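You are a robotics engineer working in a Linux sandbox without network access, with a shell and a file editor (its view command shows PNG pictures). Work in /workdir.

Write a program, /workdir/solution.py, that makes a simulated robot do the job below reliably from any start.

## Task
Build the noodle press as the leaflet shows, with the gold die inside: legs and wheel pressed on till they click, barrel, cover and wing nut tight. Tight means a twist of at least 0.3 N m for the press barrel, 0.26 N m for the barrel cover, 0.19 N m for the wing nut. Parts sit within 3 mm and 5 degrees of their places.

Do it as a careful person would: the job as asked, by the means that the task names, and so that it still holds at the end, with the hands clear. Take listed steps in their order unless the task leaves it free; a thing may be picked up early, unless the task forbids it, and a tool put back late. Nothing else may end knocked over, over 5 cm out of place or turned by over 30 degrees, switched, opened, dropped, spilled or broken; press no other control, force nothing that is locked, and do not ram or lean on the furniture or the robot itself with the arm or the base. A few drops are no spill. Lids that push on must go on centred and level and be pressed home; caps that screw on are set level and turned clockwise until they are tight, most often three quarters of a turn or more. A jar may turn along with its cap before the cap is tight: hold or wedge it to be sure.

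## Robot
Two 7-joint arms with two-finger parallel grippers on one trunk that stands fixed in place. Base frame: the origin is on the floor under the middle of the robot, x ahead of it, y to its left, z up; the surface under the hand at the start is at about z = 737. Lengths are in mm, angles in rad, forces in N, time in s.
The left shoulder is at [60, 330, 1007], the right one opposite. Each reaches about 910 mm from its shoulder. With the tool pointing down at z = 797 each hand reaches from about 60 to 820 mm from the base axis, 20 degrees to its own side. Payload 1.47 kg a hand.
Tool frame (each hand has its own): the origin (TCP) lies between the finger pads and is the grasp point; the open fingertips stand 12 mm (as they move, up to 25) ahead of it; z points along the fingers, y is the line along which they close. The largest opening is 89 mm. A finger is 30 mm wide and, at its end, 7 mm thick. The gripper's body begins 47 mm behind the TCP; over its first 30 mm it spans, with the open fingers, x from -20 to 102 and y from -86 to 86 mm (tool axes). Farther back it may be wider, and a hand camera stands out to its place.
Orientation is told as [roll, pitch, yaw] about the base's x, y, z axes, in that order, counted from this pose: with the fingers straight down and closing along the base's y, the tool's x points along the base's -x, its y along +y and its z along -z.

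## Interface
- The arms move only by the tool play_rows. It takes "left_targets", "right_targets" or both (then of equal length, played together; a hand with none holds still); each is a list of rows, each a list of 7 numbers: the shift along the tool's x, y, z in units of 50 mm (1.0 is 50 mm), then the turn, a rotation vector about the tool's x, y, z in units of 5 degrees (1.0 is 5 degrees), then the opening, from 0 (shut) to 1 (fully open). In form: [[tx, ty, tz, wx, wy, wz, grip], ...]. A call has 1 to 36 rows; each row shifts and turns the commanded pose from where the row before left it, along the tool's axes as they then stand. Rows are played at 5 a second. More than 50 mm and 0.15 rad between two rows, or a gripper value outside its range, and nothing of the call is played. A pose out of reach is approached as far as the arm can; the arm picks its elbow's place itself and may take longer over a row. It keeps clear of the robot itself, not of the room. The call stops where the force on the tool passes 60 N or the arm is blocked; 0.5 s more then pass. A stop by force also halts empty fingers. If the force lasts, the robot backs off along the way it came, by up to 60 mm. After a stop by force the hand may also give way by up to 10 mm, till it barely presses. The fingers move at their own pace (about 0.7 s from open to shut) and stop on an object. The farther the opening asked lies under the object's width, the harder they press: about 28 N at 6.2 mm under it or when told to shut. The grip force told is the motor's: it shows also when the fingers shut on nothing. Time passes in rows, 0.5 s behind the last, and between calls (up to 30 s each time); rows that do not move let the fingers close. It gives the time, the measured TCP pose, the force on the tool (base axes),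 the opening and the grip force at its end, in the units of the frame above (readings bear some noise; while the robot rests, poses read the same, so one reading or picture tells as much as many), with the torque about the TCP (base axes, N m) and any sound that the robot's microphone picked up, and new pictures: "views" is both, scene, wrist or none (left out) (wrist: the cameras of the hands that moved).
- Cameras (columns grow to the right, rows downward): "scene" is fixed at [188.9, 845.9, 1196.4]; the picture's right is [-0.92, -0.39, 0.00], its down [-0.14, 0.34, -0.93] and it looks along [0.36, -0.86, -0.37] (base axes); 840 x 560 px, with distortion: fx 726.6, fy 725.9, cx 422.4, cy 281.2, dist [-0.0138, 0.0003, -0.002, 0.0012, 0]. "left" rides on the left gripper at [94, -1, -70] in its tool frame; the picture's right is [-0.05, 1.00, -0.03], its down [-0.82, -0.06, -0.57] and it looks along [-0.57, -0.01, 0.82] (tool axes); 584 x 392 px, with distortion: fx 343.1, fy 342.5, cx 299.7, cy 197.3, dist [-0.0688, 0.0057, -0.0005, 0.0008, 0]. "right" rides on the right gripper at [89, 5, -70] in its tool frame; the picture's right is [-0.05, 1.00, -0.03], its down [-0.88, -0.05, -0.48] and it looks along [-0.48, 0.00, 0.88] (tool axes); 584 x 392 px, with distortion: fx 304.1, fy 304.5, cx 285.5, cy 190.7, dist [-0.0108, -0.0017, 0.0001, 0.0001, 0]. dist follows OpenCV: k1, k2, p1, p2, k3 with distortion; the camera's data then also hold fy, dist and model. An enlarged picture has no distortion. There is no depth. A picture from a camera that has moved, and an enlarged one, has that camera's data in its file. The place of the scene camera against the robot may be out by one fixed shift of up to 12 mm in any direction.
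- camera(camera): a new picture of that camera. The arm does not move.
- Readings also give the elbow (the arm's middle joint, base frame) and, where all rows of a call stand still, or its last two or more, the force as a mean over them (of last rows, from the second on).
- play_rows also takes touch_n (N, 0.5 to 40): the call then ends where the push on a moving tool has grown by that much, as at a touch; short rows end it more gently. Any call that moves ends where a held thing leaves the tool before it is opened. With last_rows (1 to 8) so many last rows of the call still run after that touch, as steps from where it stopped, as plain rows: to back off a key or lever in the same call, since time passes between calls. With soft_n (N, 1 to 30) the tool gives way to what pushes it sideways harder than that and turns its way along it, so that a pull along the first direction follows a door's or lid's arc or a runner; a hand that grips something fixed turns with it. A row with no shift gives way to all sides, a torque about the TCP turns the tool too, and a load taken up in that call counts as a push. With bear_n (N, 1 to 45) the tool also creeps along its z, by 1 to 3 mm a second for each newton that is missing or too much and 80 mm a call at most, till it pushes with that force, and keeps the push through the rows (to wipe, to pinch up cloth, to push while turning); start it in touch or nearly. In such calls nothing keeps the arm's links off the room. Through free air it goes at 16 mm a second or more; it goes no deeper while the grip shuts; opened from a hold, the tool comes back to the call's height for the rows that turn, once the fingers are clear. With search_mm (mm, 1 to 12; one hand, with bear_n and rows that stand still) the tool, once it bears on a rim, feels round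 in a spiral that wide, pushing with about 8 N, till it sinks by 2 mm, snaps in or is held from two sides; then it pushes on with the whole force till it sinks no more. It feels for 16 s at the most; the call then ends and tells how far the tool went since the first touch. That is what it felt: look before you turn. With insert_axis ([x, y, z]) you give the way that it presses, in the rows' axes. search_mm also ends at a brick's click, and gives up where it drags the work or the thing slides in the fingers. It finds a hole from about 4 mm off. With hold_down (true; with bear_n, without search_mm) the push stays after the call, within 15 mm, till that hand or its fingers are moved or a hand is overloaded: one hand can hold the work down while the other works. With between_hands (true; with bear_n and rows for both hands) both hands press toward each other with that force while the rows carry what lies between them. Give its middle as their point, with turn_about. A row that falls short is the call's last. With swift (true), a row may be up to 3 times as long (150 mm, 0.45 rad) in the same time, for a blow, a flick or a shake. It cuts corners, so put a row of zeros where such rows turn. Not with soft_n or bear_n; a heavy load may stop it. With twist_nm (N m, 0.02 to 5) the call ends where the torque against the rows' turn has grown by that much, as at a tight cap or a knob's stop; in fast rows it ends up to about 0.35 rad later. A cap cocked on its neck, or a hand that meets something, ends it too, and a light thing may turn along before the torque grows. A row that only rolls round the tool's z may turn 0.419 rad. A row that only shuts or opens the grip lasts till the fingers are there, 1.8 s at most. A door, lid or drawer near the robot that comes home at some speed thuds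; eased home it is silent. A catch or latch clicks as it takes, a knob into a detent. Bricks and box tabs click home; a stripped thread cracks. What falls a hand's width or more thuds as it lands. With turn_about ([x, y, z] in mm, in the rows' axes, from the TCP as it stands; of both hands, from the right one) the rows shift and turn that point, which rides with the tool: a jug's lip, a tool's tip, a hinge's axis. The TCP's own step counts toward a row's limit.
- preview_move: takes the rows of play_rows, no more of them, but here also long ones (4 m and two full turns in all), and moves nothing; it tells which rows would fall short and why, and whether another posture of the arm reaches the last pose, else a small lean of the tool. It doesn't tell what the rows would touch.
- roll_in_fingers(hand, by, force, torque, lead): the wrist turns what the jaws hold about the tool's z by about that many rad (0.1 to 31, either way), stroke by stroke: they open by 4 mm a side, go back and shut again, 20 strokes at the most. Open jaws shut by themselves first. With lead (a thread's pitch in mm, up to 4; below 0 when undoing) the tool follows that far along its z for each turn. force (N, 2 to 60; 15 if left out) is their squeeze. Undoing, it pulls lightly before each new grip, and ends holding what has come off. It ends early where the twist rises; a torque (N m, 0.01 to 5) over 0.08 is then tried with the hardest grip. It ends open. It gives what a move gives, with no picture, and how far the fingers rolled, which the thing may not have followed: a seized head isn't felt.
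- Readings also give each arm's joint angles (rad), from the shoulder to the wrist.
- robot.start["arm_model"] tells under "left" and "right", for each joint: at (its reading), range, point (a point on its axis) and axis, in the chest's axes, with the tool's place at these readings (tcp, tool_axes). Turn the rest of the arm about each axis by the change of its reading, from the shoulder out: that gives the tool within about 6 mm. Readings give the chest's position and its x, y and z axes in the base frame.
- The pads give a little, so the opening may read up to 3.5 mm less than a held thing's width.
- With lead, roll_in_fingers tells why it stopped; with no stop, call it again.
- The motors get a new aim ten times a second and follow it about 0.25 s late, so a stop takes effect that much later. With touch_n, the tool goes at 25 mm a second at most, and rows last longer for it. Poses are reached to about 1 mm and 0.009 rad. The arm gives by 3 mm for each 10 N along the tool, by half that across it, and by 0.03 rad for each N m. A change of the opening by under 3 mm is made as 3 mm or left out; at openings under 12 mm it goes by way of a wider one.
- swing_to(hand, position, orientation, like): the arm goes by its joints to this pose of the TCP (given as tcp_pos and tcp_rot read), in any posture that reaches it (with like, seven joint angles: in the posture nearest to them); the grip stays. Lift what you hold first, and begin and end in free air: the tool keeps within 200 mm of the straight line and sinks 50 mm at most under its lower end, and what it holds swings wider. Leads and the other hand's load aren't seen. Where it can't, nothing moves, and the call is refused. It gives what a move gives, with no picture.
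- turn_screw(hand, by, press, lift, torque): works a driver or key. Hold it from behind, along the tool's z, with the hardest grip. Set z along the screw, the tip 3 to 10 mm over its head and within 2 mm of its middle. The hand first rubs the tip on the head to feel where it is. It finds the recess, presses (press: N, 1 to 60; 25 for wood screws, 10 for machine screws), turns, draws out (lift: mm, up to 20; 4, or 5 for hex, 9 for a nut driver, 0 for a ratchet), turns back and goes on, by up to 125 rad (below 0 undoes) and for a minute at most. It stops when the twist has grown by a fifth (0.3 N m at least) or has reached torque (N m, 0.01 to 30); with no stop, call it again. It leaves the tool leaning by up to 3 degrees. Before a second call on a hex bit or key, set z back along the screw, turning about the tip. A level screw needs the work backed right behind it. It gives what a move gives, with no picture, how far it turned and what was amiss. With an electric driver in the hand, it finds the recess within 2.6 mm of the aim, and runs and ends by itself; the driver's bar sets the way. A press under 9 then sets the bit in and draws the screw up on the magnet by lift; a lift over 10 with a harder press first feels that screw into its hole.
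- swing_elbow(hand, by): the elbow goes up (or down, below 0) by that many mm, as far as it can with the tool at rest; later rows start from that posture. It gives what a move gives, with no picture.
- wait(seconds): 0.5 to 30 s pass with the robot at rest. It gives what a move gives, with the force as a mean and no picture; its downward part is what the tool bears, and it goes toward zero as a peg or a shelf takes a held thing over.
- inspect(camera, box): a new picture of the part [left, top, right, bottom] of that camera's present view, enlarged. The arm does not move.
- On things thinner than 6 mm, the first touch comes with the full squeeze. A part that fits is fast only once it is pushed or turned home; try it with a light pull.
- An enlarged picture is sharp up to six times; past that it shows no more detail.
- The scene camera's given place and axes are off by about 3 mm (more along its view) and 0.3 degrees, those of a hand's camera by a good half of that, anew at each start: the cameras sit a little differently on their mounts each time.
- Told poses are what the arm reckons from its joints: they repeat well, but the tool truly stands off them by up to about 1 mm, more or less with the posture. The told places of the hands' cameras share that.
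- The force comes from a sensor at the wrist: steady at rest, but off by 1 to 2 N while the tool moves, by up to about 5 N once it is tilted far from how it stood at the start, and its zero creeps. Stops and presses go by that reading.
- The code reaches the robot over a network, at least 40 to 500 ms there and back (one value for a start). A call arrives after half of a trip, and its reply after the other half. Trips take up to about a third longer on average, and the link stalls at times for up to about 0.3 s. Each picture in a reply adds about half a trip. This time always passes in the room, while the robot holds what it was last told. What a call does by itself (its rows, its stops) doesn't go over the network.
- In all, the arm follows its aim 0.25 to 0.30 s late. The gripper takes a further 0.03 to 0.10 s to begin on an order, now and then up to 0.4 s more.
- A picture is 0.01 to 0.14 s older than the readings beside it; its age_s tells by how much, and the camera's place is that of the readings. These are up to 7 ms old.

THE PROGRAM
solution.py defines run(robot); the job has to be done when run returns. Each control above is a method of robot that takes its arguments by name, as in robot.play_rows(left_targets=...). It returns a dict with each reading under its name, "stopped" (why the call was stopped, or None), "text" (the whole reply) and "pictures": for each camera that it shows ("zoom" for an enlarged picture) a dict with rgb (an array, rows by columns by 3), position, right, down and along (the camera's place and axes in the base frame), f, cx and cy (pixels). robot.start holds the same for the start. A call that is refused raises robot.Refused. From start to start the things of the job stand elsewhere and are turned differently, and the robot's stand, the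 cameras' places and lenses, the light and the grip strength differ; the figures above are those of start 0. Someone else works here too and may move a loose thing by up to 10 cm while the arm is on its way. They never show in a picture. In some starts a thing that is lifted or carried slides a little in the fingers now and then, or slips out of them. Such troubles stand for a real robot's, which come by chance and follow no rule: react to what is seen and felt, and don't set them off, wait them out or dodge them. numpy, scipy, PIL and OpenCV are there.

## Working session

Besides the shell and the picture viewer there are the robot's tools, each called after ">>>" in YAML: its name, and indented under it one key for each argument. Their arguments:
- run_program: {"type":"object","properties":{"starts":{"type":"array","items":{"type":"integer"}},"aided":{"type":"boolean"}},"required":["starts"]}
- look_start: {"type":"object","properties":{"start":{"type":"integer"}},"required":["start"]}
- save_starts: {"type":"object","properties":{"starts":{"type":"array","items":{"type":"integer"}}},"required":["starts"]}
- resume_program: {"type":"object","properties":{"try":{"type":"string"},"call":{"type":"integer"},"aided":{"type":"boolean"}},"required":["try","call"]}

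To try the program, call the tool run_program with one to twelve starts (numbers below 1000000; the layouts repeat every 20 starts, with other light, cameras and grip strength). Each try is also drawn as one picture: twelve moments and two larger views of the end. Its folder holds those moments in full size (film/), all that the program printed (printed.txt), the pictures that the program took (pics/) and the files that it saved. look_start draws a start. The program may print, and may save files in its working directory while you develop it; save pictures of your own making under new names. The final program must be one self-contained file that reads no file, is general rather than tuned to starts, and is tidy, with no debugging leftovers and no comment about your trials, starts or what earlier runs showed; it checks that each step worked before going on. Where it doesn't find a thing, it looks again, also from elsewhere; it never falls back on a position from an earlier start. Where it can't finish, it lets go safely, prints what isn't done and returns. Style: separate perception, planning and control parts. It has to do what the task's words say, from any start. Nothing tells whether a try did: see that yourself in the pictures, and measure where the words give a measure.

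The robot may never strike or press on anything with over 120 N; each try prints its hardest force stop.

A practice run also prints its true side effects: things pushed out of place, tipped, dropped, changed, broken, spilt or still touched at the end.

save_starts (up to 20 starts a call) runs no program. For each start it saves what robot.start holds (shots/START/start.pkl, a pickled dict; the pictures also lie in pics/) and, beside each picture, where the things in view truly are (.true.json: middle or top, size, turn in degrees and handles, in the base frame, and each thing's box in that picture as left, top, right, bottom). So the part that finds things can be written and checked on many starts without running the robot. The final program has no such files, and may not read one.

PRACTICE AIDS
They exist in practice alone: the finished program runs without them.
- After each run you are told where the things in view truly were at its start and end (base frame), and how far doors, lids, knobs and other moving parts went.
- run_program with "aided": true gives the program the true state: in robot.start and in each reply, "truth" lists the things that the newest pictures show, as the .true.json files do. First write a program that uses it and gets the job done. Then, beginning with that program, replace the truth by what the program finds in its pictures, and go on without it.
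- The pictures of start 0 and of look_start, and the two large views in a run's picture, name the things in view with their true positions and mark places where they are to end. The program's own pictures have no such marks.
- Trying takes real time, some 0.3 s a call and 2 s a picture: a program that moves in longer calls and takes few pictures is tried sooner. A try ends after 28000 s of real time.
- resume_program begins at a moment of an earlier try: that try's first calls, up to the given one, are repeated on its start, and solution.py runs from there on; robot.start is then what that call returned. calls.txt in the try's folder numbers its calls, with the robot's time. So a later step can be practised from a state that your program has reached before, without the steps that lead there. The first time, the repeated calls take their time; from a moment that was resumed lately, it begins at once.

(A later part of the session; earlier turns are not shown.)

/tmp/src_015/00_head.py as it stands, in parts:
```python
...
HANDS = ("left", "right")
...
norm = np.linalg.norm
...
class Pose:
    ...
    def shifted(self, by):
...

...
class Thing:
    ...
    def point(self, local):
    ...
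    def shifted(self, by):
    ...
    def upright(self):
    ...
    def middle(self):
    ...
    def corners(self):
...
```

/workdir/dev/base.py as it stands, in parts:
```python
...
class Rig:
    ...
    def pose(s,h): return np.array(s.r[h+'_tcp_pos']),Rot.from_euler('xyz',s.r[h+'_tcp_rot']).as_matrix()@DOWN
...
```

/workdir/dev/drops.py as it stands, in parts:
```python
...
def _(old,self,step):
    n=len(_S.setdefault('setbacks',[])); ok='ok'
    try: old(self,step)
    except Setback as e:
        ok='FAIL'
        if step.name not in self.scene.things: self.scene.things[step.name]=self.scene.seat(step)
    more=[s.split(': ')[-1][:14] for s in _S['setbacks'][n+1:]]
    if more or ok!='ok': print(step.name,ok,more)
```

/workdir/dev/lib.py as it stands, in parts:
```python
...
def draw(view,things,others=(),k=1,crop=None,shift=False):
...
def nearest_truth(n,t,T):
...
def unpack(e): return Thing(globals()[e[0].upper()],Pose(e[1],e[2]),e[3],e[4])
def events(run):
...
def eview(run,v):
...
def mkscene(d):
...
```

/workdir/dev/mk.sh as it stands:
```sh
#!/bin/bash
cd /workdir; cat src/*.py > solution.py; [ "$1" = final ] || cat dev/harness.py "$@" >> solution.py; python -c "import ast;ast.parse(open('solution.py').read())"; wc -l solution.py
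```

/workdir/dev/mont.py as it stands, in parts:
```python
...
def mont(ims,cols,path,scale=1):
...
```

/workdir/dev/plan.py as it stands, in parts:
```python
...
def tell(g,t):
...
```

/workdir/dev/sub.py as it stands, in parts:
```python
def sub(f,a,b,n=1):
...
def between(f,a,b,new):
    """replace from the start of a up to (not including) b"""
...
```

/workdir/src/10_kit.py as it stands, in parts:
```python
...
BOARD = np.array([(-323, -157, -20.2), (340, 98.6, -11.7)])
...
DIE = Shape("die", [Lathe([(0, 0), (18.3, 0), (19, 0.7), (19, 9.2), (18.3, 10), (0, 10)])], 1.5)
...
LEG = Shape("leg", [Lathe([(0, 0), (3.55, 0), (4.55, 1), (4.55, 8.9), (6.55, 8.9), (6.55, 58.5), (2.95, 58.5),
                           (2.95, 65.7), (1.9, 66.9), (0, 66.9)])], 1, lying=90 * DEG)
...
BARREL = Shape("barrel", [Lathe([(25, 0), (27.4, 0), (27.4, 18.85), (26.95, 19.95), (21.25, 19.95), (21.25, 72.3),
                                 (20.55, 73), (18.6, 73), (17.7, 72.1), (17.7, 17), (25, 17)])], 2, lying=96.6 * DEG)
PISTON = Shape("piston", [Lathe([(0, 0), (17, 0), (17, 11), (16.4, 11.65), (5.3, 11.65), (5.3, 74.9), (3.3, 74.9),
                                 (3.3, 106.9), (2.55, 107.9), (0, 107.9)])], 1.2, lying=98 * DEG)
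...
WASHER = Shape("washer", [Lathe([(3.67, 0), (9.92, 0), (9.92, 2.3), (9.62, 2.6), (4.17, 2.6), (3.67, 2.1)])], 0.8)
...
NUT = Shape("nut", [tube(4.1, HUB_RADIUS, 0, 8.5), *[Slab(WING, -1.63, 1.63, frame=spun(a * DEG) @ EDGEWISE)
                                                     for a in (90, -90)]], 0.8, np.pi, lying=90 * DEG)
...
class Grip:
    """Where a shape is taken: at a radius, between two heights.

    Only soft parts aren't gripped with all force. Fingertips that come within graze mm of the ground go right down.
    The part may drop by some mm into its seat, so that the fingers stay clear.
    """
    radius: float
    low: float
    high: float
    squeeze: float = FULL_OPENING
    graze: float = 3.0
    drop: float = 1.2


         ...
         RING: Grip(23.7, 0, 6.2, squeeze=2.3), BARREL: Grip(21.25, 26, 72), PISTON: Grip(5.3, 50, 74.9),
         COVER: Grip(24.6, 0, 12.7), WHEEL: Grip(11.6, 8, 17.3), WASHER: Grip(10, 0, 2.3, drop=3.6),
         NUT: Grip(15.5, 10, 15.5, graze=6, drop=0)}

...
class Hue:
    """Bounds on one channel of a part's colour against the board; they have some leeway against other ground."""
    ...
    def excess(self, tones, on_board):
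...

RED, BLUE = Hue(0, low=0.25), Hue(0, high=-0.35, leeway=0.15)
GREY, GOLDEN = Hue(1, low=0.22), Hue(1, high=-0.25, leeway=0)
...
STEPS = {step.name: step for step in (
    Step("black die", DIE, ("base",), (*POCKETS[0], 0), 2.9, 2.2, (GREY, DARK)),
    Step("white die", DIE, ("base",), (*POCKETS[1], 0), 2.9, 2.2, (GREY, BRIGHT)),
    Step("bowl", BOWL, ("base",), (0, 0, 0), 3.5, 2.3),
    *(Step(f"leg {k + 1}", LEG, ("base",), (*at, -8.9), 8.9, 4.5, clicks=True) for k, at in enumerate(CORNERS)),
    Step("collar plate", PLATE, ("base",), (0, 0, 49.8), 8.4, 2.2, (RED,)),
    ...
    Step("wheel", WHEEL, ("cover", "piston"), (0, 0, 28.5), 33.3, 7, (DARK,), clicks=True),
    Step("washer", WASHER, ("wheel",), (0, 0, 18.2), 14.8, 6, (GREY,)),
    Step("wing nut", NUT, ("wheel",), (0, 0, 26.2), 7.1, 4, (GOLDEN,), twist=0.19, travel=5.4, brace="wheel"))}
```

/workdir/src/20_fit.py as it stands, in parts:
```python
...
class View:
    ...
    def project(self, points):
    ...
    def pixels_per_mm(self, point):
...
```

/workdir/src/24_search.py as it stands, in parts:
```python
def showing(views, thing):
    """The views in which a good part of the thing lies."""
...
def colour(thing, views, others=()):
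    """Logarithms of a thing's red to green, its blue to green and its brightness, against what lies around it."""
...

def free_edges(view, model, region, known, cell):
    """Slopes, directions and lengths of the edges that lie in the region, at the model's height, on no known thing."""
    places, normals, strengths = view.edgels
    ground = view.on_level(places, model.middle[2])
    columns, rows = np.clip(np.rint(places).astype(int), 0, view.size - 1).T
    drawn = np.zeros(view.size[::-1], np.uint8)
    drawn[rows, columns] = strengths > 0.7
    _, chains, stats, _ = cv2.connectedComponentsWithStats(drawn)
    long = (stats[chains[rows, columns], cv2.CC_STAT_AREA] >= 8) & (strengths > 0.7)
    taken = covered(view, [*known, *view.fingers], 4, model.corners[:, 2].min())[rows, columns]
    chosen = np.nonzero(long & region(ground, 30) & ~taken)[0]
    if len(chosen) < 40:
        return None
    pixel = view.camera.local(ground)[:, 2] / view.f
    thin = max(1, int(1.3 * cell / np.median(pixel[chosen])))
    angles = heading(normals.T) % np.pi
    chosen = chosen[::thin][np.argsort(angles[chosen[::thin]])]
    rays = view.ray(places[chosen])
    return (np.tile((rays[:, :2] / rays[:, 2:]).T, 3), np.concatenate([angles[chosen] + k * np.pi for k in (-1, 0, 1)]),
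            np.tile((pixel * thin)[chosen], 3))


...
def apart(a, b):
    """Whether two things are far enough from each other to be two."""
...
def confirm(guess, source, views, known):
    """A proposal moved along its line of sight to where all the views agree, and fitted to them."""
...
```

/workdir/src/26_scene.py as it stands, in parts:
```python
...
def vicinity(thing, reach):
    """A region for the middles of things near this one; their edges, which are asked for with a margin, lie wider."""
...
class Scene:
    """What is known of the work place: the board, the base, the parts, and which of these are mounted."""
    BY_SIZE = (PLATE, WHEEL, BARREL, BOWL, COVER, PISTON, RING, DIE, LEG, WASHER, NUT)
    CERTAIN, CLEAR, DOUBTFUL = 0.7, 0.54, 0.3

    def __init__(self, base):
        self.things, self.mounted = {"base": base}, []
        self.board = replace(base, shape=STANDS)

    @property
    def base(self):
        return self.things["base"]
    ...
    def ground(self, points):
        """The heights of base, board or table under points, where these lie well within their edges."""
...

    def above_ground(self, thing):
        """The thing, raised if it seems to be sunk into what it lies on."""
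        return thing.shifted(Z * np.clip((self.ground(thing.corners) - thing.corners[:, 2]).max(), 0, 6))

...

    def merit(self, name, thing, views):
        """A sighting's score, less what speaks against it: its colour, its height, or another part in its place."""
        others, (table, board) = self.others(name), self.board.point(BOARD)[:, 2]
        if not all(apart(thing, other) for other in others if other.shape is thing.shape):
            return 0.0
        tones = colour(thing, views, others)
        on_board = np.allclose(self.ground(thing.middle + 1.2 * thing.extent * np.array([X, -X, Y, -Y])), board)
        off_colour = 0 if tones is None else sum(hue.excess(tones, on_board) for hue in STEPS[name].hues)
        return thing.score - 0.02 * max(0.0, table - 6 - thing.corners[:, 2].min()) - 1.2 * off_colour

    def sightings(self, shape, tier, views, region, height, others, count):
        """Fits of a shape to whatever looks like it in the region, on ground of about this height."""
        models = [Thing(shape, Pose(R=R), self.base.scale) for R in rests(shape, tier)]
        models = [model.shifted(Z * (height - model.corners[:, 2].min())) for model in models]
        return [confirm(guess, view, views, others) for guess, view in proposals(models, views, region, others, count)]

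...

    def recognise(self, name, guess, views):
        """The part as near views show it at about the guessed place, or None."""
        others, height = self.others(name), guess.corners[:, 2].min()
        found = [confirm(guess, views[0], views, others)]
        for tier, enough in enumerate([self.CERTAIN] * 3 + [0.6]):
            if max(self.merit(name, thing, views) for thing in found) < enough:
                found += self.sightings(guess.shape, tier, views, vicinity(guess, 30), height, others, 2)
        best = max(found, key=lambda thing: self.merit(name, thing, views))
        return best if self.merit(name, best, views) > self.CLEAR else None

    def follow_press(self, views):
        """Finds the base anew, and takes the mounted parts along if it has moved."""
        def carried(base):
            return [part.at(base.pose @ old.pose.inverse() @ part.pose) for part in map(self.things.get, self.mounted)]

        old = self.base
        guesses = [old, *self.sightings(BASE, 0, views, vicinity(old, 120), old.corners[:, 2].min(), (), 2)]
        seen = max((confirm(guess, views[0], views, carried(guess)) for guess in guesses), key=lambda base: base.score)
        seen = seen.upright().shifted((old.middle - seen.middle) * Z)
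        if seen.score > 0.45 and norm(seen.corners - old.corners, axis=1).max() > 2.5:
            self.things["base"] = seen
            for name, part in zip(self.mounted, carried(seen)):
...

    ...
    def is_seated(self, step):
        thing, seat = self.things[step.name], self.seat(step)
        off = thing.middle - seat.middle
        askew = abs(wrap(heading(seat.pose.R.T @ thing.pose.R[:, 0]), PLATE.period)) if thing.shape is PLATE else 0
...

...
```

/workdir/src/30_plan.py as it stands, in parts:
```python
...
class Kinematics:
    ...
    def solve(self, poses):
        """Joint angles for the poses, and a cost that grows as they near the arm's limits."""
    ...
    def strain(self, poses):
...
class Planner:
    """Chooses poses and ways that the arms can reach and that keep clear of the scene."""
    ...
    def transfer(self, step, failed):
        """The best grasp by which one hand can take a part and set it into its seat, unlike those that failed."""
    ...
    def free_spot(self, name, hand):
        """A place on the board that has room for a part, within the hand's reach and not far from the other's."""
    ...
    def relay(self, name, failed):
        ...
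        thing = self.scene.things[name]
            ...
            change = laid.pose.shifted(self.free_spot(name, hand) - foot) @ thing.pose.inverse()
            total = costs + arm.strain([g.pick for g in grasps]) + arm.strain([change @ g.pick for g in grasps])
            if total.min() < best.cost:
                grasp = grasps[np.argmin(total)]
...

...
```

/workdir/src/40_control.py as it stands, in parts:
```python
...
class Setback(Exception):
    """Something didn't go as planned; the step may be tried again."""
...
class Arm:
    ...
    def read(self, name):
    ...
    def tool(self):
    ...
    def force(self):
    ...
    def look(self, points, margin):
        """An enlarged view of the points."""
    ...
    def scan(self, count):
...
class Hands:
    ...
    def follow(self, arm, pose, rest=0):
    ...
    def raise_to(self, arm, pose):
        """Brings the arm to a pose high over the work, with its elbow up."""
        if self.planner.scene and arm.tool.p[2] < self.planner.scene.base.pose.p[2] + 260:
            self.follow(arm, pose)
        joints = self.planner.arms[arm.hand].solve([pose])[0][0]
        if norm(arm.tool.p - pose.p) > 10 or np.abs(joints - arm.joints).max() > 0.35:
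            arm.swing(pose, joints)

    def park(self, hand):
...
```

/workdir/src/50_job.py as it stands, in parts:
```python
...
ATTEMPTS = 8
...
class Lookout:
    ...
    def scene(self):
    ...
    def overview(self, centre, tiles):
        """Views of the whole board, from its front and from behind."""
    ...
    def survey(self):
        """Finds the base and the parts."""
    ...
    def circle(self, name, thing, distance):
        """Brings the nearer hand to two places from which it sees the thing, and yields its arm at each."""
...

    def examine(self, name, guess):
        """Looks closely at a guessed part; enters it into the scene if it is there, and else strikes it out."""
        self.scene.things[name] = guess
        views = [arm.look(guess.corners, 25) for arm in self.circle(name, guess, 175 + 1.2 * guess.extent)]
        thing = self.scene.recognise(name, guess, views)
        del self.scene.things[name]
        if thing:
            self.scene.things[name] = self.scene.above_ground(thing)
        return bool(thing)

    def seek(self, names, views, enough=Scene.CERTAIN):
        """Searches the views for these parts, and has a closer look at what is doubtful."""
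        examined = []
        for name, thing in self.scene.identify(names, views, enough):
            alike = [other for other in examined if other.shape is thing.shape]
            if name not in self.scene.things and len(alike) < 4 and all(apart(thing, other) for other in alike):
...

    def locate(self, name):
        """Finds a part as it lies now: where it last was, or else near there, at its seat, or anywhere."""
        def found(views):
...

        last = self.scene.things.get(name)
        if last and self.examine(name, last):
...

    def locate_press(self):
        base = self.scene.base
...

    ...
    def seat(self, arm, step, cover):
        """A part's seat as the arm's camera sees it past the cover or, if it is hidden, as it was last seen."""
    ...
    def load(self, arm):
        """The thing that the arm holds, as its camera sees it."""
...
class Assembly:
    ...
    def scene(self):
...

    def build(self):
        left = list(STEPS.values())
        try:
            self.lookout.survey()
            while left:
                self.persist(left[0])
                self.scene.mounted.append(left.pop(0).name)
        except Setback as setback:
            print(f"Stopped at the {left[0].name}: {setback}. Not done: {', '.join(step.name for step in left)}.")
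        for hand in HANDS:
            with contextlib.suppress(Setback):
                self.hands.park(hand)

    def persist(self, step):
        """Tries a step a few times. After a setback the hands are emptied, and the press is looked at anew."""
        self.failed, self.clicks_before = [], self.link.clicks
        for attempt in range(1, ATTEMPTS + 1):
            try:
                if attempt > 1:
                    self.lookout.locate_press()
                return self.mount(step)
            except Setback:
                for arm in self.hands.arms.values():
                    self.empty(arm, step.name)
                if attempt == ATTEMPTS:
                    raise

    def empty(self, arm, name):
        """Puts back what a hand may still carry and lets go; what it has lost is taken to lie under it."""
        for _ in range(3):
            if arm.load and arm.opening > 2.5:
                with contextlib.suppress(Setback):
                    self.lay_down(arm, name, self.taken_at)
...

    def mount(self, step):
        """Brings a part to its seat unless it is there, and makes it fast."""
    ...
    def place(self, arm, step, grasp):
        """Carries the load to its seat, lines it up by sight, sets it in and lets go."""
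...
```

```bash
cd /workdir/dev && cat sub.py && cat > e.py <<'E'
from sub import *
sub('40','''        """Brings the arm to a pose high over the work, with its elbow up."""
        if self.planner.scene and arm.tool.p[2] < self.planner.scene.base.pose.p[2] + 260:
            self.follow(arm, pose)
        joints = self.planner.arms[arm.hand].solve([pose])[0][0]
''','''        """Brings the arm to a pose high over the work. Near the shoulder it goes by its joints, to keep its elbow in."""
        kinematics = self.planner.arms[arm.hand]
        if self.planner.scene and arm.tool.p[2] < self.planner.scene.base.pose.p[2] + 260:
            self.follow(arm, pose.shifted(X * max(0.0, kinematics.shoulder[0] + 400 - pose.p[0])))
        joints = kinematics.solve([pose])[0][0]
''')
sub('10','''WASHER: Grip(10, 0, 2.3, drop=3.6),
         NUT''','''
         WASHER: Grip(9.92, 0.9, 2.6, squeeze=2.3, drop=3.6), NUT''')
sub('10','''WHEEL: Grip(11.6, 8, 17.3), 
''','''WHEEL: Grip(11.6, 8, 17.3),
''')
sub('10','''Only soft parts aren't gripped with all force. Fingertips that come within graze mm of the ground go right down.
    The part may drop by some mm into its seat, so that the fingers stay clear.''','''Soft and thin parts are squeezed by a few mm only. Fingertips that come within graze mm of the ground go right
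    down. The part may drop by some mm into its seat, so that the fingers stay clear.''')
sub('10','''RED, BLUE = Hue(0, low=0.25), Hue(0, high=-0.35, leeway=0.15)''','''RED, STEELY, BLUE = Hue(0, low=0.25), Hue(0, high=0, leeway=0.15), Hue(0, high=-0.35, leeway=0.15)''')
sub('10','''14.8, 6, (GREY,)),''','''14.8, 6, (GREY, STEELY)),''')
sub('10','''twist=0.19, travel=5.4, brace="wheel"))}''','''twist=0.19, travel=5.4, brace="wheel"))}
SPARE_DIES = ("black die", "white die")''')
sub('24','''def free_edges(''','''def is_plain(thing, view):
    """Whether the middle of a thing's top shows no holes."""
    top, (places, _, strengths) = thing.point(thing.shape.height * Z), view.edgels
    zoom = view.pixels_per_mm(top)
    return np.sum(norm(places[strengths == 1] - view.project(top), axis=1) < 0.5 * thing.shape.radius * zoom) < 12 * zoom


def free_edges(''')
between('26','''    def merit(''','''    def sightings(''','''    def is_empty_pocket(self, thing, views):
        """Whether a seeming die is but the disc that shows its colour on the floor of its pocket."""
        return (thing.shape is DIE and not all(apart(thing, self.seat(STEPS[name])) for name in SPARE_DIES)
                and all(is_plain(thing, view) for view in showing(views, thing)))

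    def merit(self, name, thing, views):
        """A sighting's score, less what speaks against it: its colour, its height, or something else in its place."""
        others, board = self.others(name), self.board.point(BOARD[1])[2]
        if self.is_empty_pocket(thing, views) or not all(apart(thing, o) for o in others if o.shape is thing.shape):
            return 0.0
        tones = colour(thing, views, others)
        on_board = np.allclose(self.ground(thing.middle + 1.2 * thing.extent * np.array([X, -X, Y, -Y])), board)
        off_colour = 0 if tones is None else sum(hue.excess(tones, on_board) for hue in STEPS[name].hues)
        return thing.score - 0.02 * max(0.0, -6 - self.clearance(thing)) - 1.2 * off_colour

''')
between('26','''    def above_ground(''','''    def is_empty_pocket(''','''    def clearance(self, thing):
        return (thing.corners[:, 2] - self.ground(thing.corners)).min()

    def above_ground(self, thing):
        """The thing, raised if it seems to be sunk into what it lies on."""
        return thing.shifted(Z * np.clip(-self.clearance(thing), 0, 6))

    def fallen(self, thing):
        """The thing as it would lie if it fell straight down."""
        return thing.shifted(-Z * self.clearance(thing))

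''')
between('26','''    def recognise(''','''    def follow_press(''','''    def recognise(self, name, guess, views):
        """The part as near views show it at about the guessed place, or None."""
        def merit(thing):
            return self.merit(name, thing, views)

        others, height = self.others(name), guess.corners[:, 2].min()
        best = confirm(guess, views[0], views, others)
        for tier, enough in enumerate([self.CERTAIN] * 3 + [0.6]):
            if merit(best) < enough:
                found = self.sightings(guess.shape, tier, views, vicinity(guess, 30), height, others, 2)
                best = max([best, *found], key=merit)
                for view in views:
                    best = max(best, confirm(best, view, views, others), key=merit)
        return best if merit(best) > self.CLEAR else None

''')
sub('26','''        thing, seat = self.things[step.name], self.seat(step)
        off =''','''        thing, seat = self.things[step.name], self.seat(replace(step, on=step.on[:1]))
        off =''')
between('50','''        last = self.scene.things.get(name)''','''    def locate_press(''','''        for guess in filter(None, (self.scene.things.get(name), self.scene.seat(STEPS[name]))):
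            if self.examine(name, guess) or found([v for arm in self.circle(name, guess, 330) for v in arm.scan(3)]):
                return
        if not found(self.overview(self.scene.board.pose, 3)):
            raise Setback("it is nowhere to be seen")

''')
sub('50','''where it last was, or else near there, at its seat, or anywhere."""''','''at or near its last place, at or near its seat, or anywhere."""''')
between('50','''    def build(''','''    def empty(''','''    def build(self):
        """Mounts the parts, and has a last look at the spare dies, which nothing holds in their pockets."""
        try:
            self.lookout.survey()
            for name in STEPS:
                self.persist(STEPS[name])
            for name in SPARE_DIES:
                self.scene.mounted.remove(name)
                self.persist(STEPS[name])
        except Setback as setback:
            left = [name for name in STEPS if not self.scene or name not in self.scene.mounted]
            print(f"Stopped at the {left[0]}: {setback}. Not done: {', '.join(left)}.")
        for hand in HANDS:
            with contextlib.suppress(Setback):
                self.hands.park(hand)

    def persist(self, step):
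        """Tries a step a few times. After a setback the hands are emptied, and the press is looked at anew."""
        self.failed, self.clicks_before = [], self.link.clicks
        for attempt in range(1, ATTEMPTS + 1):
            try:
                if attempt > 1:
                    self.lookout.locate_press()
                self.mount(step)
                return self.scene.mounted.append(step.name)
            except Setback:
                for arm in self.hands.arms.values():
                    self.empty(arm, step.name)
                if attempt == ATTEMPTS:
                    raise

''')
sub('30','''            total = costs + arm.strain([g.pick for g in grasps]) + arm.strain([change @ g.pick for g in grasps])
            if total.min() < best.cost:''','''            total = costs + arm.strain([g.pick for g in grasps]) + arm.strain([change @ g.pick for g in grasps])
            if total.min() < best.cost and norm(change(thing.corners) - thing.corners, axis=1).max() > 10:''')
E
PYTHONPATH=. python e.py; cd ..; dev/mk.sh final; python dev/lint.py; sed -n 75,82p src/10*.py
```

```text
def sub(f,a,b,n=1):
    import glob
    f=f if '/' in f else glob.glob(f'/workdir/src/{f}*.py')[0]
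    s=open(f).read(); assert s.count(a)==n,(f,a,s.count(a)); open(f,'w').write(s.replace(a,b))
def between(f,a,b,new):
    """replace from the start of a up to (not including) b"""
    import glob
    f=f if '/' in f else glob.glob(f'/workdir/src/{f}*.py')[0]
    s=open(f).read(); assert s.count(a)==1,(f,a,s.count(a)); i=s.index(a); j=s.index(b,i+len(a)) if b else len(s)
    open(f,'w').write(s[:i]+new+s[j:])
2098 solution.py
undefined set()
unused ['__call__', '__matmul__']
long [(730, 121), (1670, 121)]
attrs {'query', 'argmax', 'as_matrix', 'prod', 'any', 'tolist', 'Refused', 'join', 'as_euler', 'update', 'remove', 'from_matrix', 'as_rotvec', 'pop', 'reshape', 'ravel', 'min', 'from_euler', 'mean', 'T', 'max', 'sum', 'transpose', 'all', 'astype', 'items', 'get', 'suppress', 'from_rotvec', 'values', 'append'}
    down. The part may drop by some mm into its seat, so that the fingers stay clear.
    """
    radius: float
    low: float
    high: float
    squeeze: float = FULL_OPENING
    graze: float = 3.0
    drop: float = 1.2
```

```bash
cd /workdir/dev && cat > e.py <<'E'
from sub import *
sub('26','''        others, board = self.others(name), self.board.point(BOARD[1])[2]
''','''        others, (table, board) = self.others(name), self.board.point(BOARD)[:, 2]
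''')
sub('26','''        return thing.score - 0.02 * max(0.0, -6 - self.clearance(thing)) - 1.2 * off_colour
''','''        sunk = max(0.0, table - 6 - thing.corners[:, 2].min(), self.ground(thing.middle[None])[0] - thing.middle[2])
        return thing.score - 0.02 * sunk - 1.2 * off_colour
''')
sub('24','''    top, (places, _, strengths) = thing.point(thing.shape.height * Z), view.edgels
    zoom = view.pixels_per_mm(top)
    return np.sum(norm(places[strengths == 1] - view.project(top), axis=1) < 0.5 * thing.shape.radius * zoom) < 12 * zoom
''','''    top, (places, _, strengths) = thing.point(thing.shape.height * Z), view.edgels
    offsets, zoom = norm(places[strengths == 1] - view.project(top), axis=1), view.pixels_per_mm(top)
    return np.sum(offsets < 0.5 * thing.shape.radius * zoom) < 12 * zoom
''')
sub('40','''Near the shoulder it goes by its joints, to keep its elbow in.''','''Near the shoulder it swings, which keeps its elbow in.''')
E
PYTHONPATH=. python e.py; cd ..; dev/mk.sh final; python dev/lint.py | head -3; cat dev/reid.py; cat dev/plan.py
```

```text
2099 solution.py
undefined set()
unused ['__matmul__', '__call__']
long []
"""reid.py run... : redo the first identify offline"""
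from lib import *
for run in sys.argv[1:]:
    run=os.path.basename(run)
    try: E=events(run); e=[e for e in E if e['kind']=='identify'][0]
    except Exception: continue
    V=[eview(run,v) for v in e['views']]; sc=Scene(unpack(e['scene']['base'])); t0=time.time()
    d=sc.identify(list(STEPS),V,Scene.CLEAR)
    ref=[x for x in E if 'scene' in x and len(x['scene'])>10][:1]; ref={k:unpack(t) for k,t in ref[0]['scene'].items()} if ref else {}
    odd=[n for n,t in sc.things.items() if n in ref and min(norm(t.middle-r.middle) for k,r in ref.items() if k[:3]==n[:3])>8]
    print(run[:3]+run[9:],'%ds'%(time.time()-t0),[n for n in STEPS if n not in sc.things] or '',odd or '',*['%s %.2f'%(n[:4],t.score) for n,t in sc.things.items() if t.score<.62 and n!='base'],end=' | ',flush=True)
from lib import *
SC=pickle.load(open('dev/scales.pkl','rb')); TT=pickle.load(open('dev/truths.pkl','rb'))
def scene(s):
    f=f'dev/scenefix{s}.pkl'
    if os.path.exists(f):
        return mkscene({n:e for n,e in pickle.load(open(f,'rb')).items() if 'peg' not in n})
    E=pickle.load(open(f'dev/scene{s}.pkl','rb')); T=TT[s]
    b=rescaled(unpack(E['base']),SC[s]); floor=[t for t in T if t['name']=='press piston'][0]['foot_top_z'][0]
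    sc=Scene(b.shifted(Z*(floor+11.7*SC[s]-b.pose.p[2])))
    V,_=surveyviews(s); legs=[t for t in T if 'leg' in t['name']]
    for n,st in STEPS.items():
        t=rescaled(unpack(E.get(n) or E['?'+n]),SC[s]); k=legs.pop() if 'leg' in n else nearest_truth(n,t,T)[0]; t=t.shifted(k['centre']-t.middle)
        if k['tilt']==0: t=t.upright()
        if k['name'] in V: t=sc.recognise(n,t,V[k['name']]) or t
        sc.things[n]=t
    if 'wing nut' in V: sc.note_peg(t,V['wing nut'])
    pickle.dump({n:(t.shape.name,t.pose.p,t.pose.R,t.scale,t.score) for n,t in [*sc.things.items(),*[('peg',p) for p in sc.stands]]},open(f,'wb')); return sc
def tell(g,t):
    if not g.hand: return 'NONE'
    h=t.pose.inverse()@g.pick; q=g.pick.local(t.point(Z*(GRIPS[t.shape].low+GRIPS[t.shape].high)/2))
    return '%s%.0f L%.0f x%.0f b%.0f'%(g.hand[0],g.cost,np.arctan2(h.R[2,0],-h.R[2,2])/DEG,q[0],fingertip(g.width)-q[2])+(' arc%.0f'%(g.arc/DEG) if g.arc else '')
if __name__=='__main__':
  for s in map(int,sys.argv[1:]):
   try:
    sc=scene(s); P=Planner(pickle.load(open(f'shots/{s}/start.pkl','rb'))); P.scene=sc; t0=time.time(); out=[]
    for n,st in STEPS.items():
        sc.things[n]=t=sc.above_ground(sc.things[n]); g=P.transfer(st,[]); (g.cost>7.5 or t.tilt>.15) and out.append(n+' t%.0f '%(t.tilt/DEG)+tell(g,t))
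        if g.cost>20: g=P.relay(n,[]); out.append('RELAY %s %.0f w%.0f'%(g.hand,g.cost,g.width)); t=t.at(g.place@g.pick.inverse()@t.pose); t=sc.things[n]=sc.fallen(tipped(t)) if needs_tipping(t) else t; out.append(str(np.round(sc.base.pose.local(t.middle)[:2]/t.scale))+tell(P.transfer(st,[]),t))
        sc.things[n]=t=sc.seat(st)
        if st.twist:
            g,b=P.team(st); g.cost>4.5 and out.append('T '+tell(g,t)); sc.things[n]=t.shifted(-7*Z)
            if b: out.append('B '+tell(b,t)[:8]+(' h%.0f'%(heading(b.pick.axis)/DEG) if b.hand else ''))
    print(s,round(time.time()-t0),'; '.join(out).replace(' L0','').replace(' L-0','').replace(' x0','').replace(' x-0','').replace(' t0',''),flush=True)
   except Exception: import traceback; print(s,traceback.format_exc()[-400:])
```

```bash
cd /workdir && export OMP_NUM_THREADS=1 OPENBLAS_NUM_THREADS=1 && cat > dev/a.py <<'E'
from lib import *
Scene.CLEAR=0
for d in sorted(glob.glob('/workdir/runs/02[0-3]_*')):
    run=os.path.basename(d); E=events(run); out=[]
    for e in E:
        if e['kind']!='recognise': continue
        n=e['name']; g=unpack(e['guess']); sc=mkscene(e['scene']); t=e['thing'] and unpack(e['thing'])
        k,dist,dt=nearest_truth(n,t or g,e['truth'])
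        if t and dist<5 and t.score>.7 or len(out)>16: continue
        V=[eview(run,v) for v in e['views']]; t=sc.recognise(n,g,V)
        if t: k,dist,dt=nearest_truth(n,t,e['truth']); out.append('%s %.2f%s'%(n[:5],sc.merit(n,t,V),' ok' if dist<5 and abs(dt)<10 else ' FALSE'))
    print(run,'; '.join(out),flush=True)
E
timeout 570 python dev/a.py > /tmp/a.txt 2>&1 &
cat > dev/b.py <<'E'
from plan import *
for s in [0,1,2,4,5,6,7,8,9,10,11,12,13,14,15,16,18,19]:
    sc=scene(s); P=Planner(pickle.load(open(f'shots/{s}/start.pkl','rb'))); P.scene=sc; out=[]
    for n,st in STEPS.items():
        if n=='washer':
            t=sc.things[n]; out.append(tell(P.transfer(st,[]),t))
            t=sc.things[n]=sc.fallen(t.upright().shifted(P.free_spot(n,'right')-t.middle)); out.append(tell(P.transfer(st,[]),t)); break
        sc.things[n]=t=sc.seat(st)
        if st.twist: sc.things[n]=t.shifted(-7*Z)
    print(s,out,flush=True)
E
timeout 570 python dev/b.py; wait; cat /tmp/a.txt
```

```text
0 ['r3 L-0 x-0 b4', 'r12 L0 x-0 b2']
1 ['r3 L0 x0 b4', 'r11 L0 x-0 b2']
2 ['r4 L0 x0 b3', 'r10 L0 x-0 b2']
4 ['r3 L0 x-0 b4', 'r10 L0 x0 b2']
5 ['r8 L16 x-8 b4', 'r21 L8 x-8 b2']
6 ['r3 L0 x0 b3', 'r11 L-0 x0 b2']
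7 ['r3 L0 x0 b4', 'r10 L0 x-0 b2']
8 ['r3 L0 x0 b3', 'r11 L-0 x-0 b2']
9 ['r3 L-0 x-0 b3', 'r11 L-0 x-0 b2']
10 ['r6 L8 x0 b4', 'r18 L8 x-8 b2']
11 ['r3 L0 x0 b4', 'r11 L-0 x0 b2']
12 ['r2 L-0 x0 b4', 'r10 L-0 x0 b2']
13 ['r4 L0 x-0 b4', 'r11 L0 x0 b2']
14 ['r4 L0 x-0 b4', 'r12 L-0 x0 b2']
15 ['r3 L0 x-0 b4', 'r10 L-0 x0 b2']
16 ['r3 L-0 x-0 b4', 'r10 L0 x-0 b2']
18 ['l2 L0 x0 b4', 'r11 L-0 x0 b2']
19 ['r3 L0 x-0 b3', 'r10 L0 x0 b2']
020_start20 barre 0.63 ok
020_start21 
020_start39 leg 4 0.29 FALSE; seali 0.14 FALSE; wing  0.77 ok; wing  0.32 FALSE; wing  0.09 FALSE; wing  0.24 FALSE; wing  0.14 FALSE; wing  0.23 FALSE; wing  0.22 FALSE; wing  0.21 FALSE
020_start64 
021_start21 
021_start37 
021_start46 
021_start47 
022_start63 
022_start70 
022_start74 barre 0.68 ok
022_start79 leg 1 0.67 ok; barre 0.65 ok; wing  0.43 FALSE
023_start62 black 0.03 FALSE; white 0.40 FALSE; bowl 0.15 FALSE; leg 1 0.86 ok; leg 4 0.38 FALSE; colla 0.16 FALSE; gold  0.93 ok; gold  0.33 FALSE; seali 0.37 FALSE; pisto 0.19 FALSE; wheel 0.28 FALSE; washe 0.57 FALSE; washe 0.44 FALSE; washe 0.32 FALSE; washe 0.28 FALSE; washe 0.43 FALSE; washe 0.28 FALSE
023_start65 black 0.40 FALSE; bowl 0.82 ok; leg 1 0.25 FALSE; leg 1 0.46 FALSE; leg 1 0.41 FALSE; colla 0.80 ok; seali 0.36 FALSE; barre 0.20 FALSE; pisto 0.29 FALSE; pisto 0.70 ok; pisto 0.66 ok; cover 0.82 ok; wheel 0.27 FALSE; wing  0.04 FALSE
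023_start69 leg 1 0.19 FALSE; leg 4 0.29 FALSE; colla 0.10 FALSE; barre 0.65 ok; barre 0.16 FALSE; barre 0.54 FALSE; barre 0.17 FALSE; barre 0.67 ok; barre 0.68 ok; pisto 0.22 FALSE; pisto 0.62 ok; pisto 0.61 ok; pisto 0.62 ok; cover 0.17 FALSE; wheel 0.13 FALSE; washe 0.56 FALSE
023_start71 black 0.52 FALSE; white 0.41 FALSE; white 0.28 FALSE; bowl 0.18 FALSE; leg 4 0.25 FALSE; colla 0.12 FALSE; gold  0.42 FALSE; barre 0.62 ok; barre 0.69 ok; pisto 0.28 FALSE; pisto 0.65 ok; pisto 0.25 FALSE; pisto 0.32 FALSE; pisto 0.32 FALSE; pisto 0.29 FALSE; pisto 0.34 FALSE; pisto 0.34 FALSE
```

```bash
cd /workdir && export OMP_NUM_THREADS=1 OPENBLAS_NUM_THREADS=1 && cat > dev/a.py <<'E'
from lib import *
import collections
R=collections.defaultdict(list)
for d in sorted(glob.glob('/workdir/runs/02[0-3]_*')+glob.glob('/workdir/runs/019_*')):
    for e in events(os.path.basename(d)):
        if e['kind']=='recognise' and e['thing']:
            t=unpack(e['thing']); k,dist,dt=nearest_truth(e['name'],t,e['truth'])
            if dist<5: R[t.shape.name].append(t.score)
for k,v in R.items(): print(k,len(v),np.sort(v)[:4],np.median(v).round(2))
Scene.CLEAR=0; ims=[]
for run,n in (('023_start69','barrel'),('023_start69','washer'),('023_start62','washer'),('023_start71','black die')):
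    for e in events(run):
        if e['kind']=='recognise' and e['name']==n and (not e['thing'] or e['thing'][4]<.7 and n=='washer'):
            sc=mkscene(e['scene']); V=[eview(run,v) for v in e['views']]; t=sc.recognise(n,unpack(e['guess']),V)
            if t and sc.merit(n,t,V)>.5:
                k,dist,dt=nearest_truth(n,t,e['truth']); print(run,n,V[0].id,t.score,dist,dt,sc.clearance(t),colour(t,V,sc.others(n))); ims.append(draw(V[0],[t]))
mont(ims,2,'/workdir/pics/a.png',.9)
E
python dev/a.py
```

```text
nut 125 [0.73 0.73 0.73 0.75] 0.82
die 63 [0.83 0.84 0.85 0.85] 0.91
bowl 20 [0.77 0.77 0.77 0.78] 0.8
leg 76 [0.67 0.7  0.71 0.72] 0.83
plate 19 [0.74 0.76 0.77 0.77] 0.8
ring 23 [0.77 0.78 0.79 0.79] 0.84
barrel 21 [0.62 0.63 0.64 0.65] 0.72
piston 25 [0.61 0.62 0.62 0.66] 0.76
cover 34 [0.71 0.73 0.74 0.75] 0.8
wheel 72 [0.78 0.78 0.79 0.79] 0.83
washer 40 [0.78 0.82 0.82 0.82] 0.86
023_start69 barrel 591 0.5432245476644578 173.8823532369971 7.554859083083082 -13.053232079430245 [ 0.12  0.08 -0.21]
023_start69 washer 1215 0.560787434510551 94.14500942714479 -97.60699865648299 -4.9572523014128365 [ 0.14 -0.04 -0.6 ]
023_start62 washer 1192 0.5736293171855931 75.67254965790896 4.373855169493243 -3.1546980609589355 None
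023_start62 washer 1257 0.5353021416975242 231.84889256339127 75.28079886249836 35.35511061533407 [ 0.    0.   -0.02]
023_start71 black die 79 0.5211574086095279 1.4743925559363196 20.31222783652754 -7.352630556881195 [-0.2   0.29 -0.55]
```

View /workdir/pics/a.png

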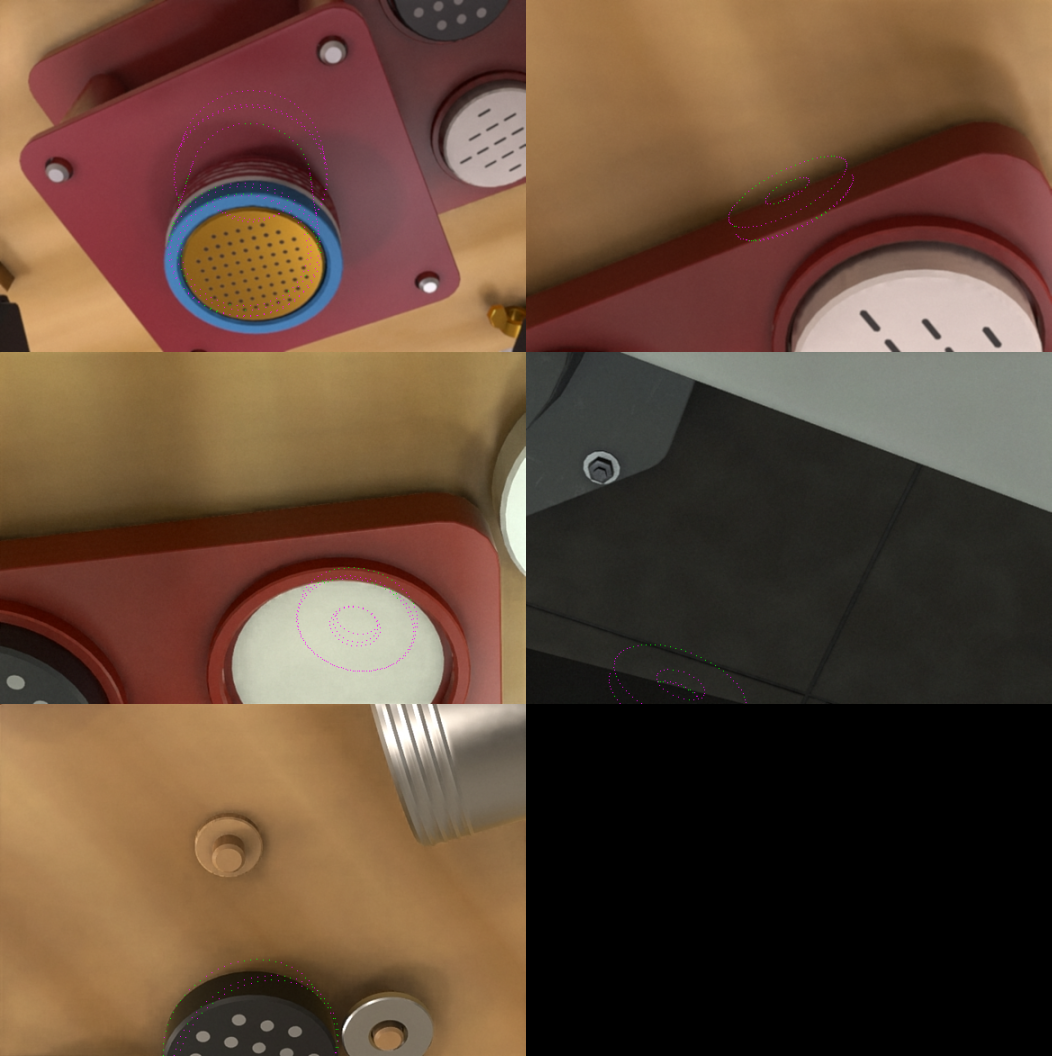

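```bash
cd /workdir/dev && cat > e.py <<'E'
from sub import *
sub('26','''        others, (table, board) = self.others(name), self.board.point(BOARD)[:, 2]
''','''        others, board = self.others(name), self.board.point(BOARD[1])[2]
''')
sub('26','''        sunk = max(0.0, table - 6 - thing.corners[:, 2].min(), self.ground(thing.middle[None])[0] - thing.middle[2])
        return thing.score - 0.02 * sunk - 1.2 * off_colour
''','''        lowest = min(0.0, STEPS[name].seat[2]) * thing.scale - 3
        return thing.score - 0.02 * max(0.0, lowest - self.clearance(thing)) - 1.2 * off_colour
''')
sub('26','''        others, height = self.others(name), guess.corners[:, 2].min()
        best = confirm(guess, views[0], views, others)
        for tier, enough in enumerate([self.CERTAIN] * 3 + [0.6]):
''','''        others, height = self.others(name), guess.corners[:, 2].min()
        best, least = confirm(guess, views[0], views, others), self.CLEAR + 0.08 * (guess.shape not in self.GLEAMING)
        for tier, enough in enumerate([self.CERTAIN] * 3 + [least + 0.06]):
''')
sub('26','''        return best if merit(best) > self.CLEAR else None''','''        return best if merit(best) > least else None''')
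sub('26','''    CERTAIN, CLEAR''','''    GLEAMING = (BARREL, PISTON, LEG)
    CERTAIN, CLEAR''')
between('50','''    def examine(''','''    def seek(''','''    def examine(self, name, guess):
        """Looks closely at a guessed part; enters it into the scene if it is there, and else strikes it out."""
        for _ in range(2):
            self.scene.things[name] = guess
            views = [arm.look(guess.corners, 25) for arm in self.circle(name, guess, 175 + 1.2 * guess.extent)]
            aim, guess = guess.middle, self.scene.recognise(name, guess, views)
            if guess is None:
                del self.scene.things[name]
                return False
            if norm(guess.middle - aim) < 25:
                break
        self.scene.things[name] = self.scene.above_ground(guess)
        return True

''')
E
PYTHONPATH=. python e.py; cd ..; dev/mk.sh final; python dev/lint.py | head -3; export OMP_NUM_THREADS=1 OPENBLAS_NUM_THREADS=1; (timeout 570 python dev/reid.py runs/02[01]_* > /tmp/a.txt &  timeout 570 python dev/reid.py runs/02[23]_*; wait; cat /tmp/a.txt)
```

```text
2104 solution.py
undefined set()
unused ['__call__', '__matmul__']
long []
02263 31s   | 02270 32s   | 02274 35s   | 02279 35s   barr 0.62 wing 0.59 | 02362 35s   wing 0.61 | 02365 36s   | 02369 34s   leg  0.62 wing 0.59 | 02371 40s   | 02020 41s   | 02021 33s   | 02039 36s   | 02064 35s   | 02121 34s   | 02137 44s   | 02146 44s   | 02147 31s   | 
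```

```bash
cd /workdir && sed -i '/^Assembly.tighten=/d' dev/drops.py && python - <<'E'
s=open('/workdir/dev/drops.py').read()
s=s.replace("        if step.name not in self.scene.things: self.scene.things[step.name]=self.scene.seat(step)\n","        if step.name not in self.scene.things: self.scene.things[step.name]=self.scene.seat(step)\n        self.scene.mounted.append(step.name)\n        if step.name not in ('black die','white die','bowl','washer','gold die','sealing ring'): print(step.name,'FAIL',e); raise\n")
open('/workdir/dev/drops.py','w').write(s)
E
dev/mk.sh dev/drops.py
```

```text
2222 solution.py
```

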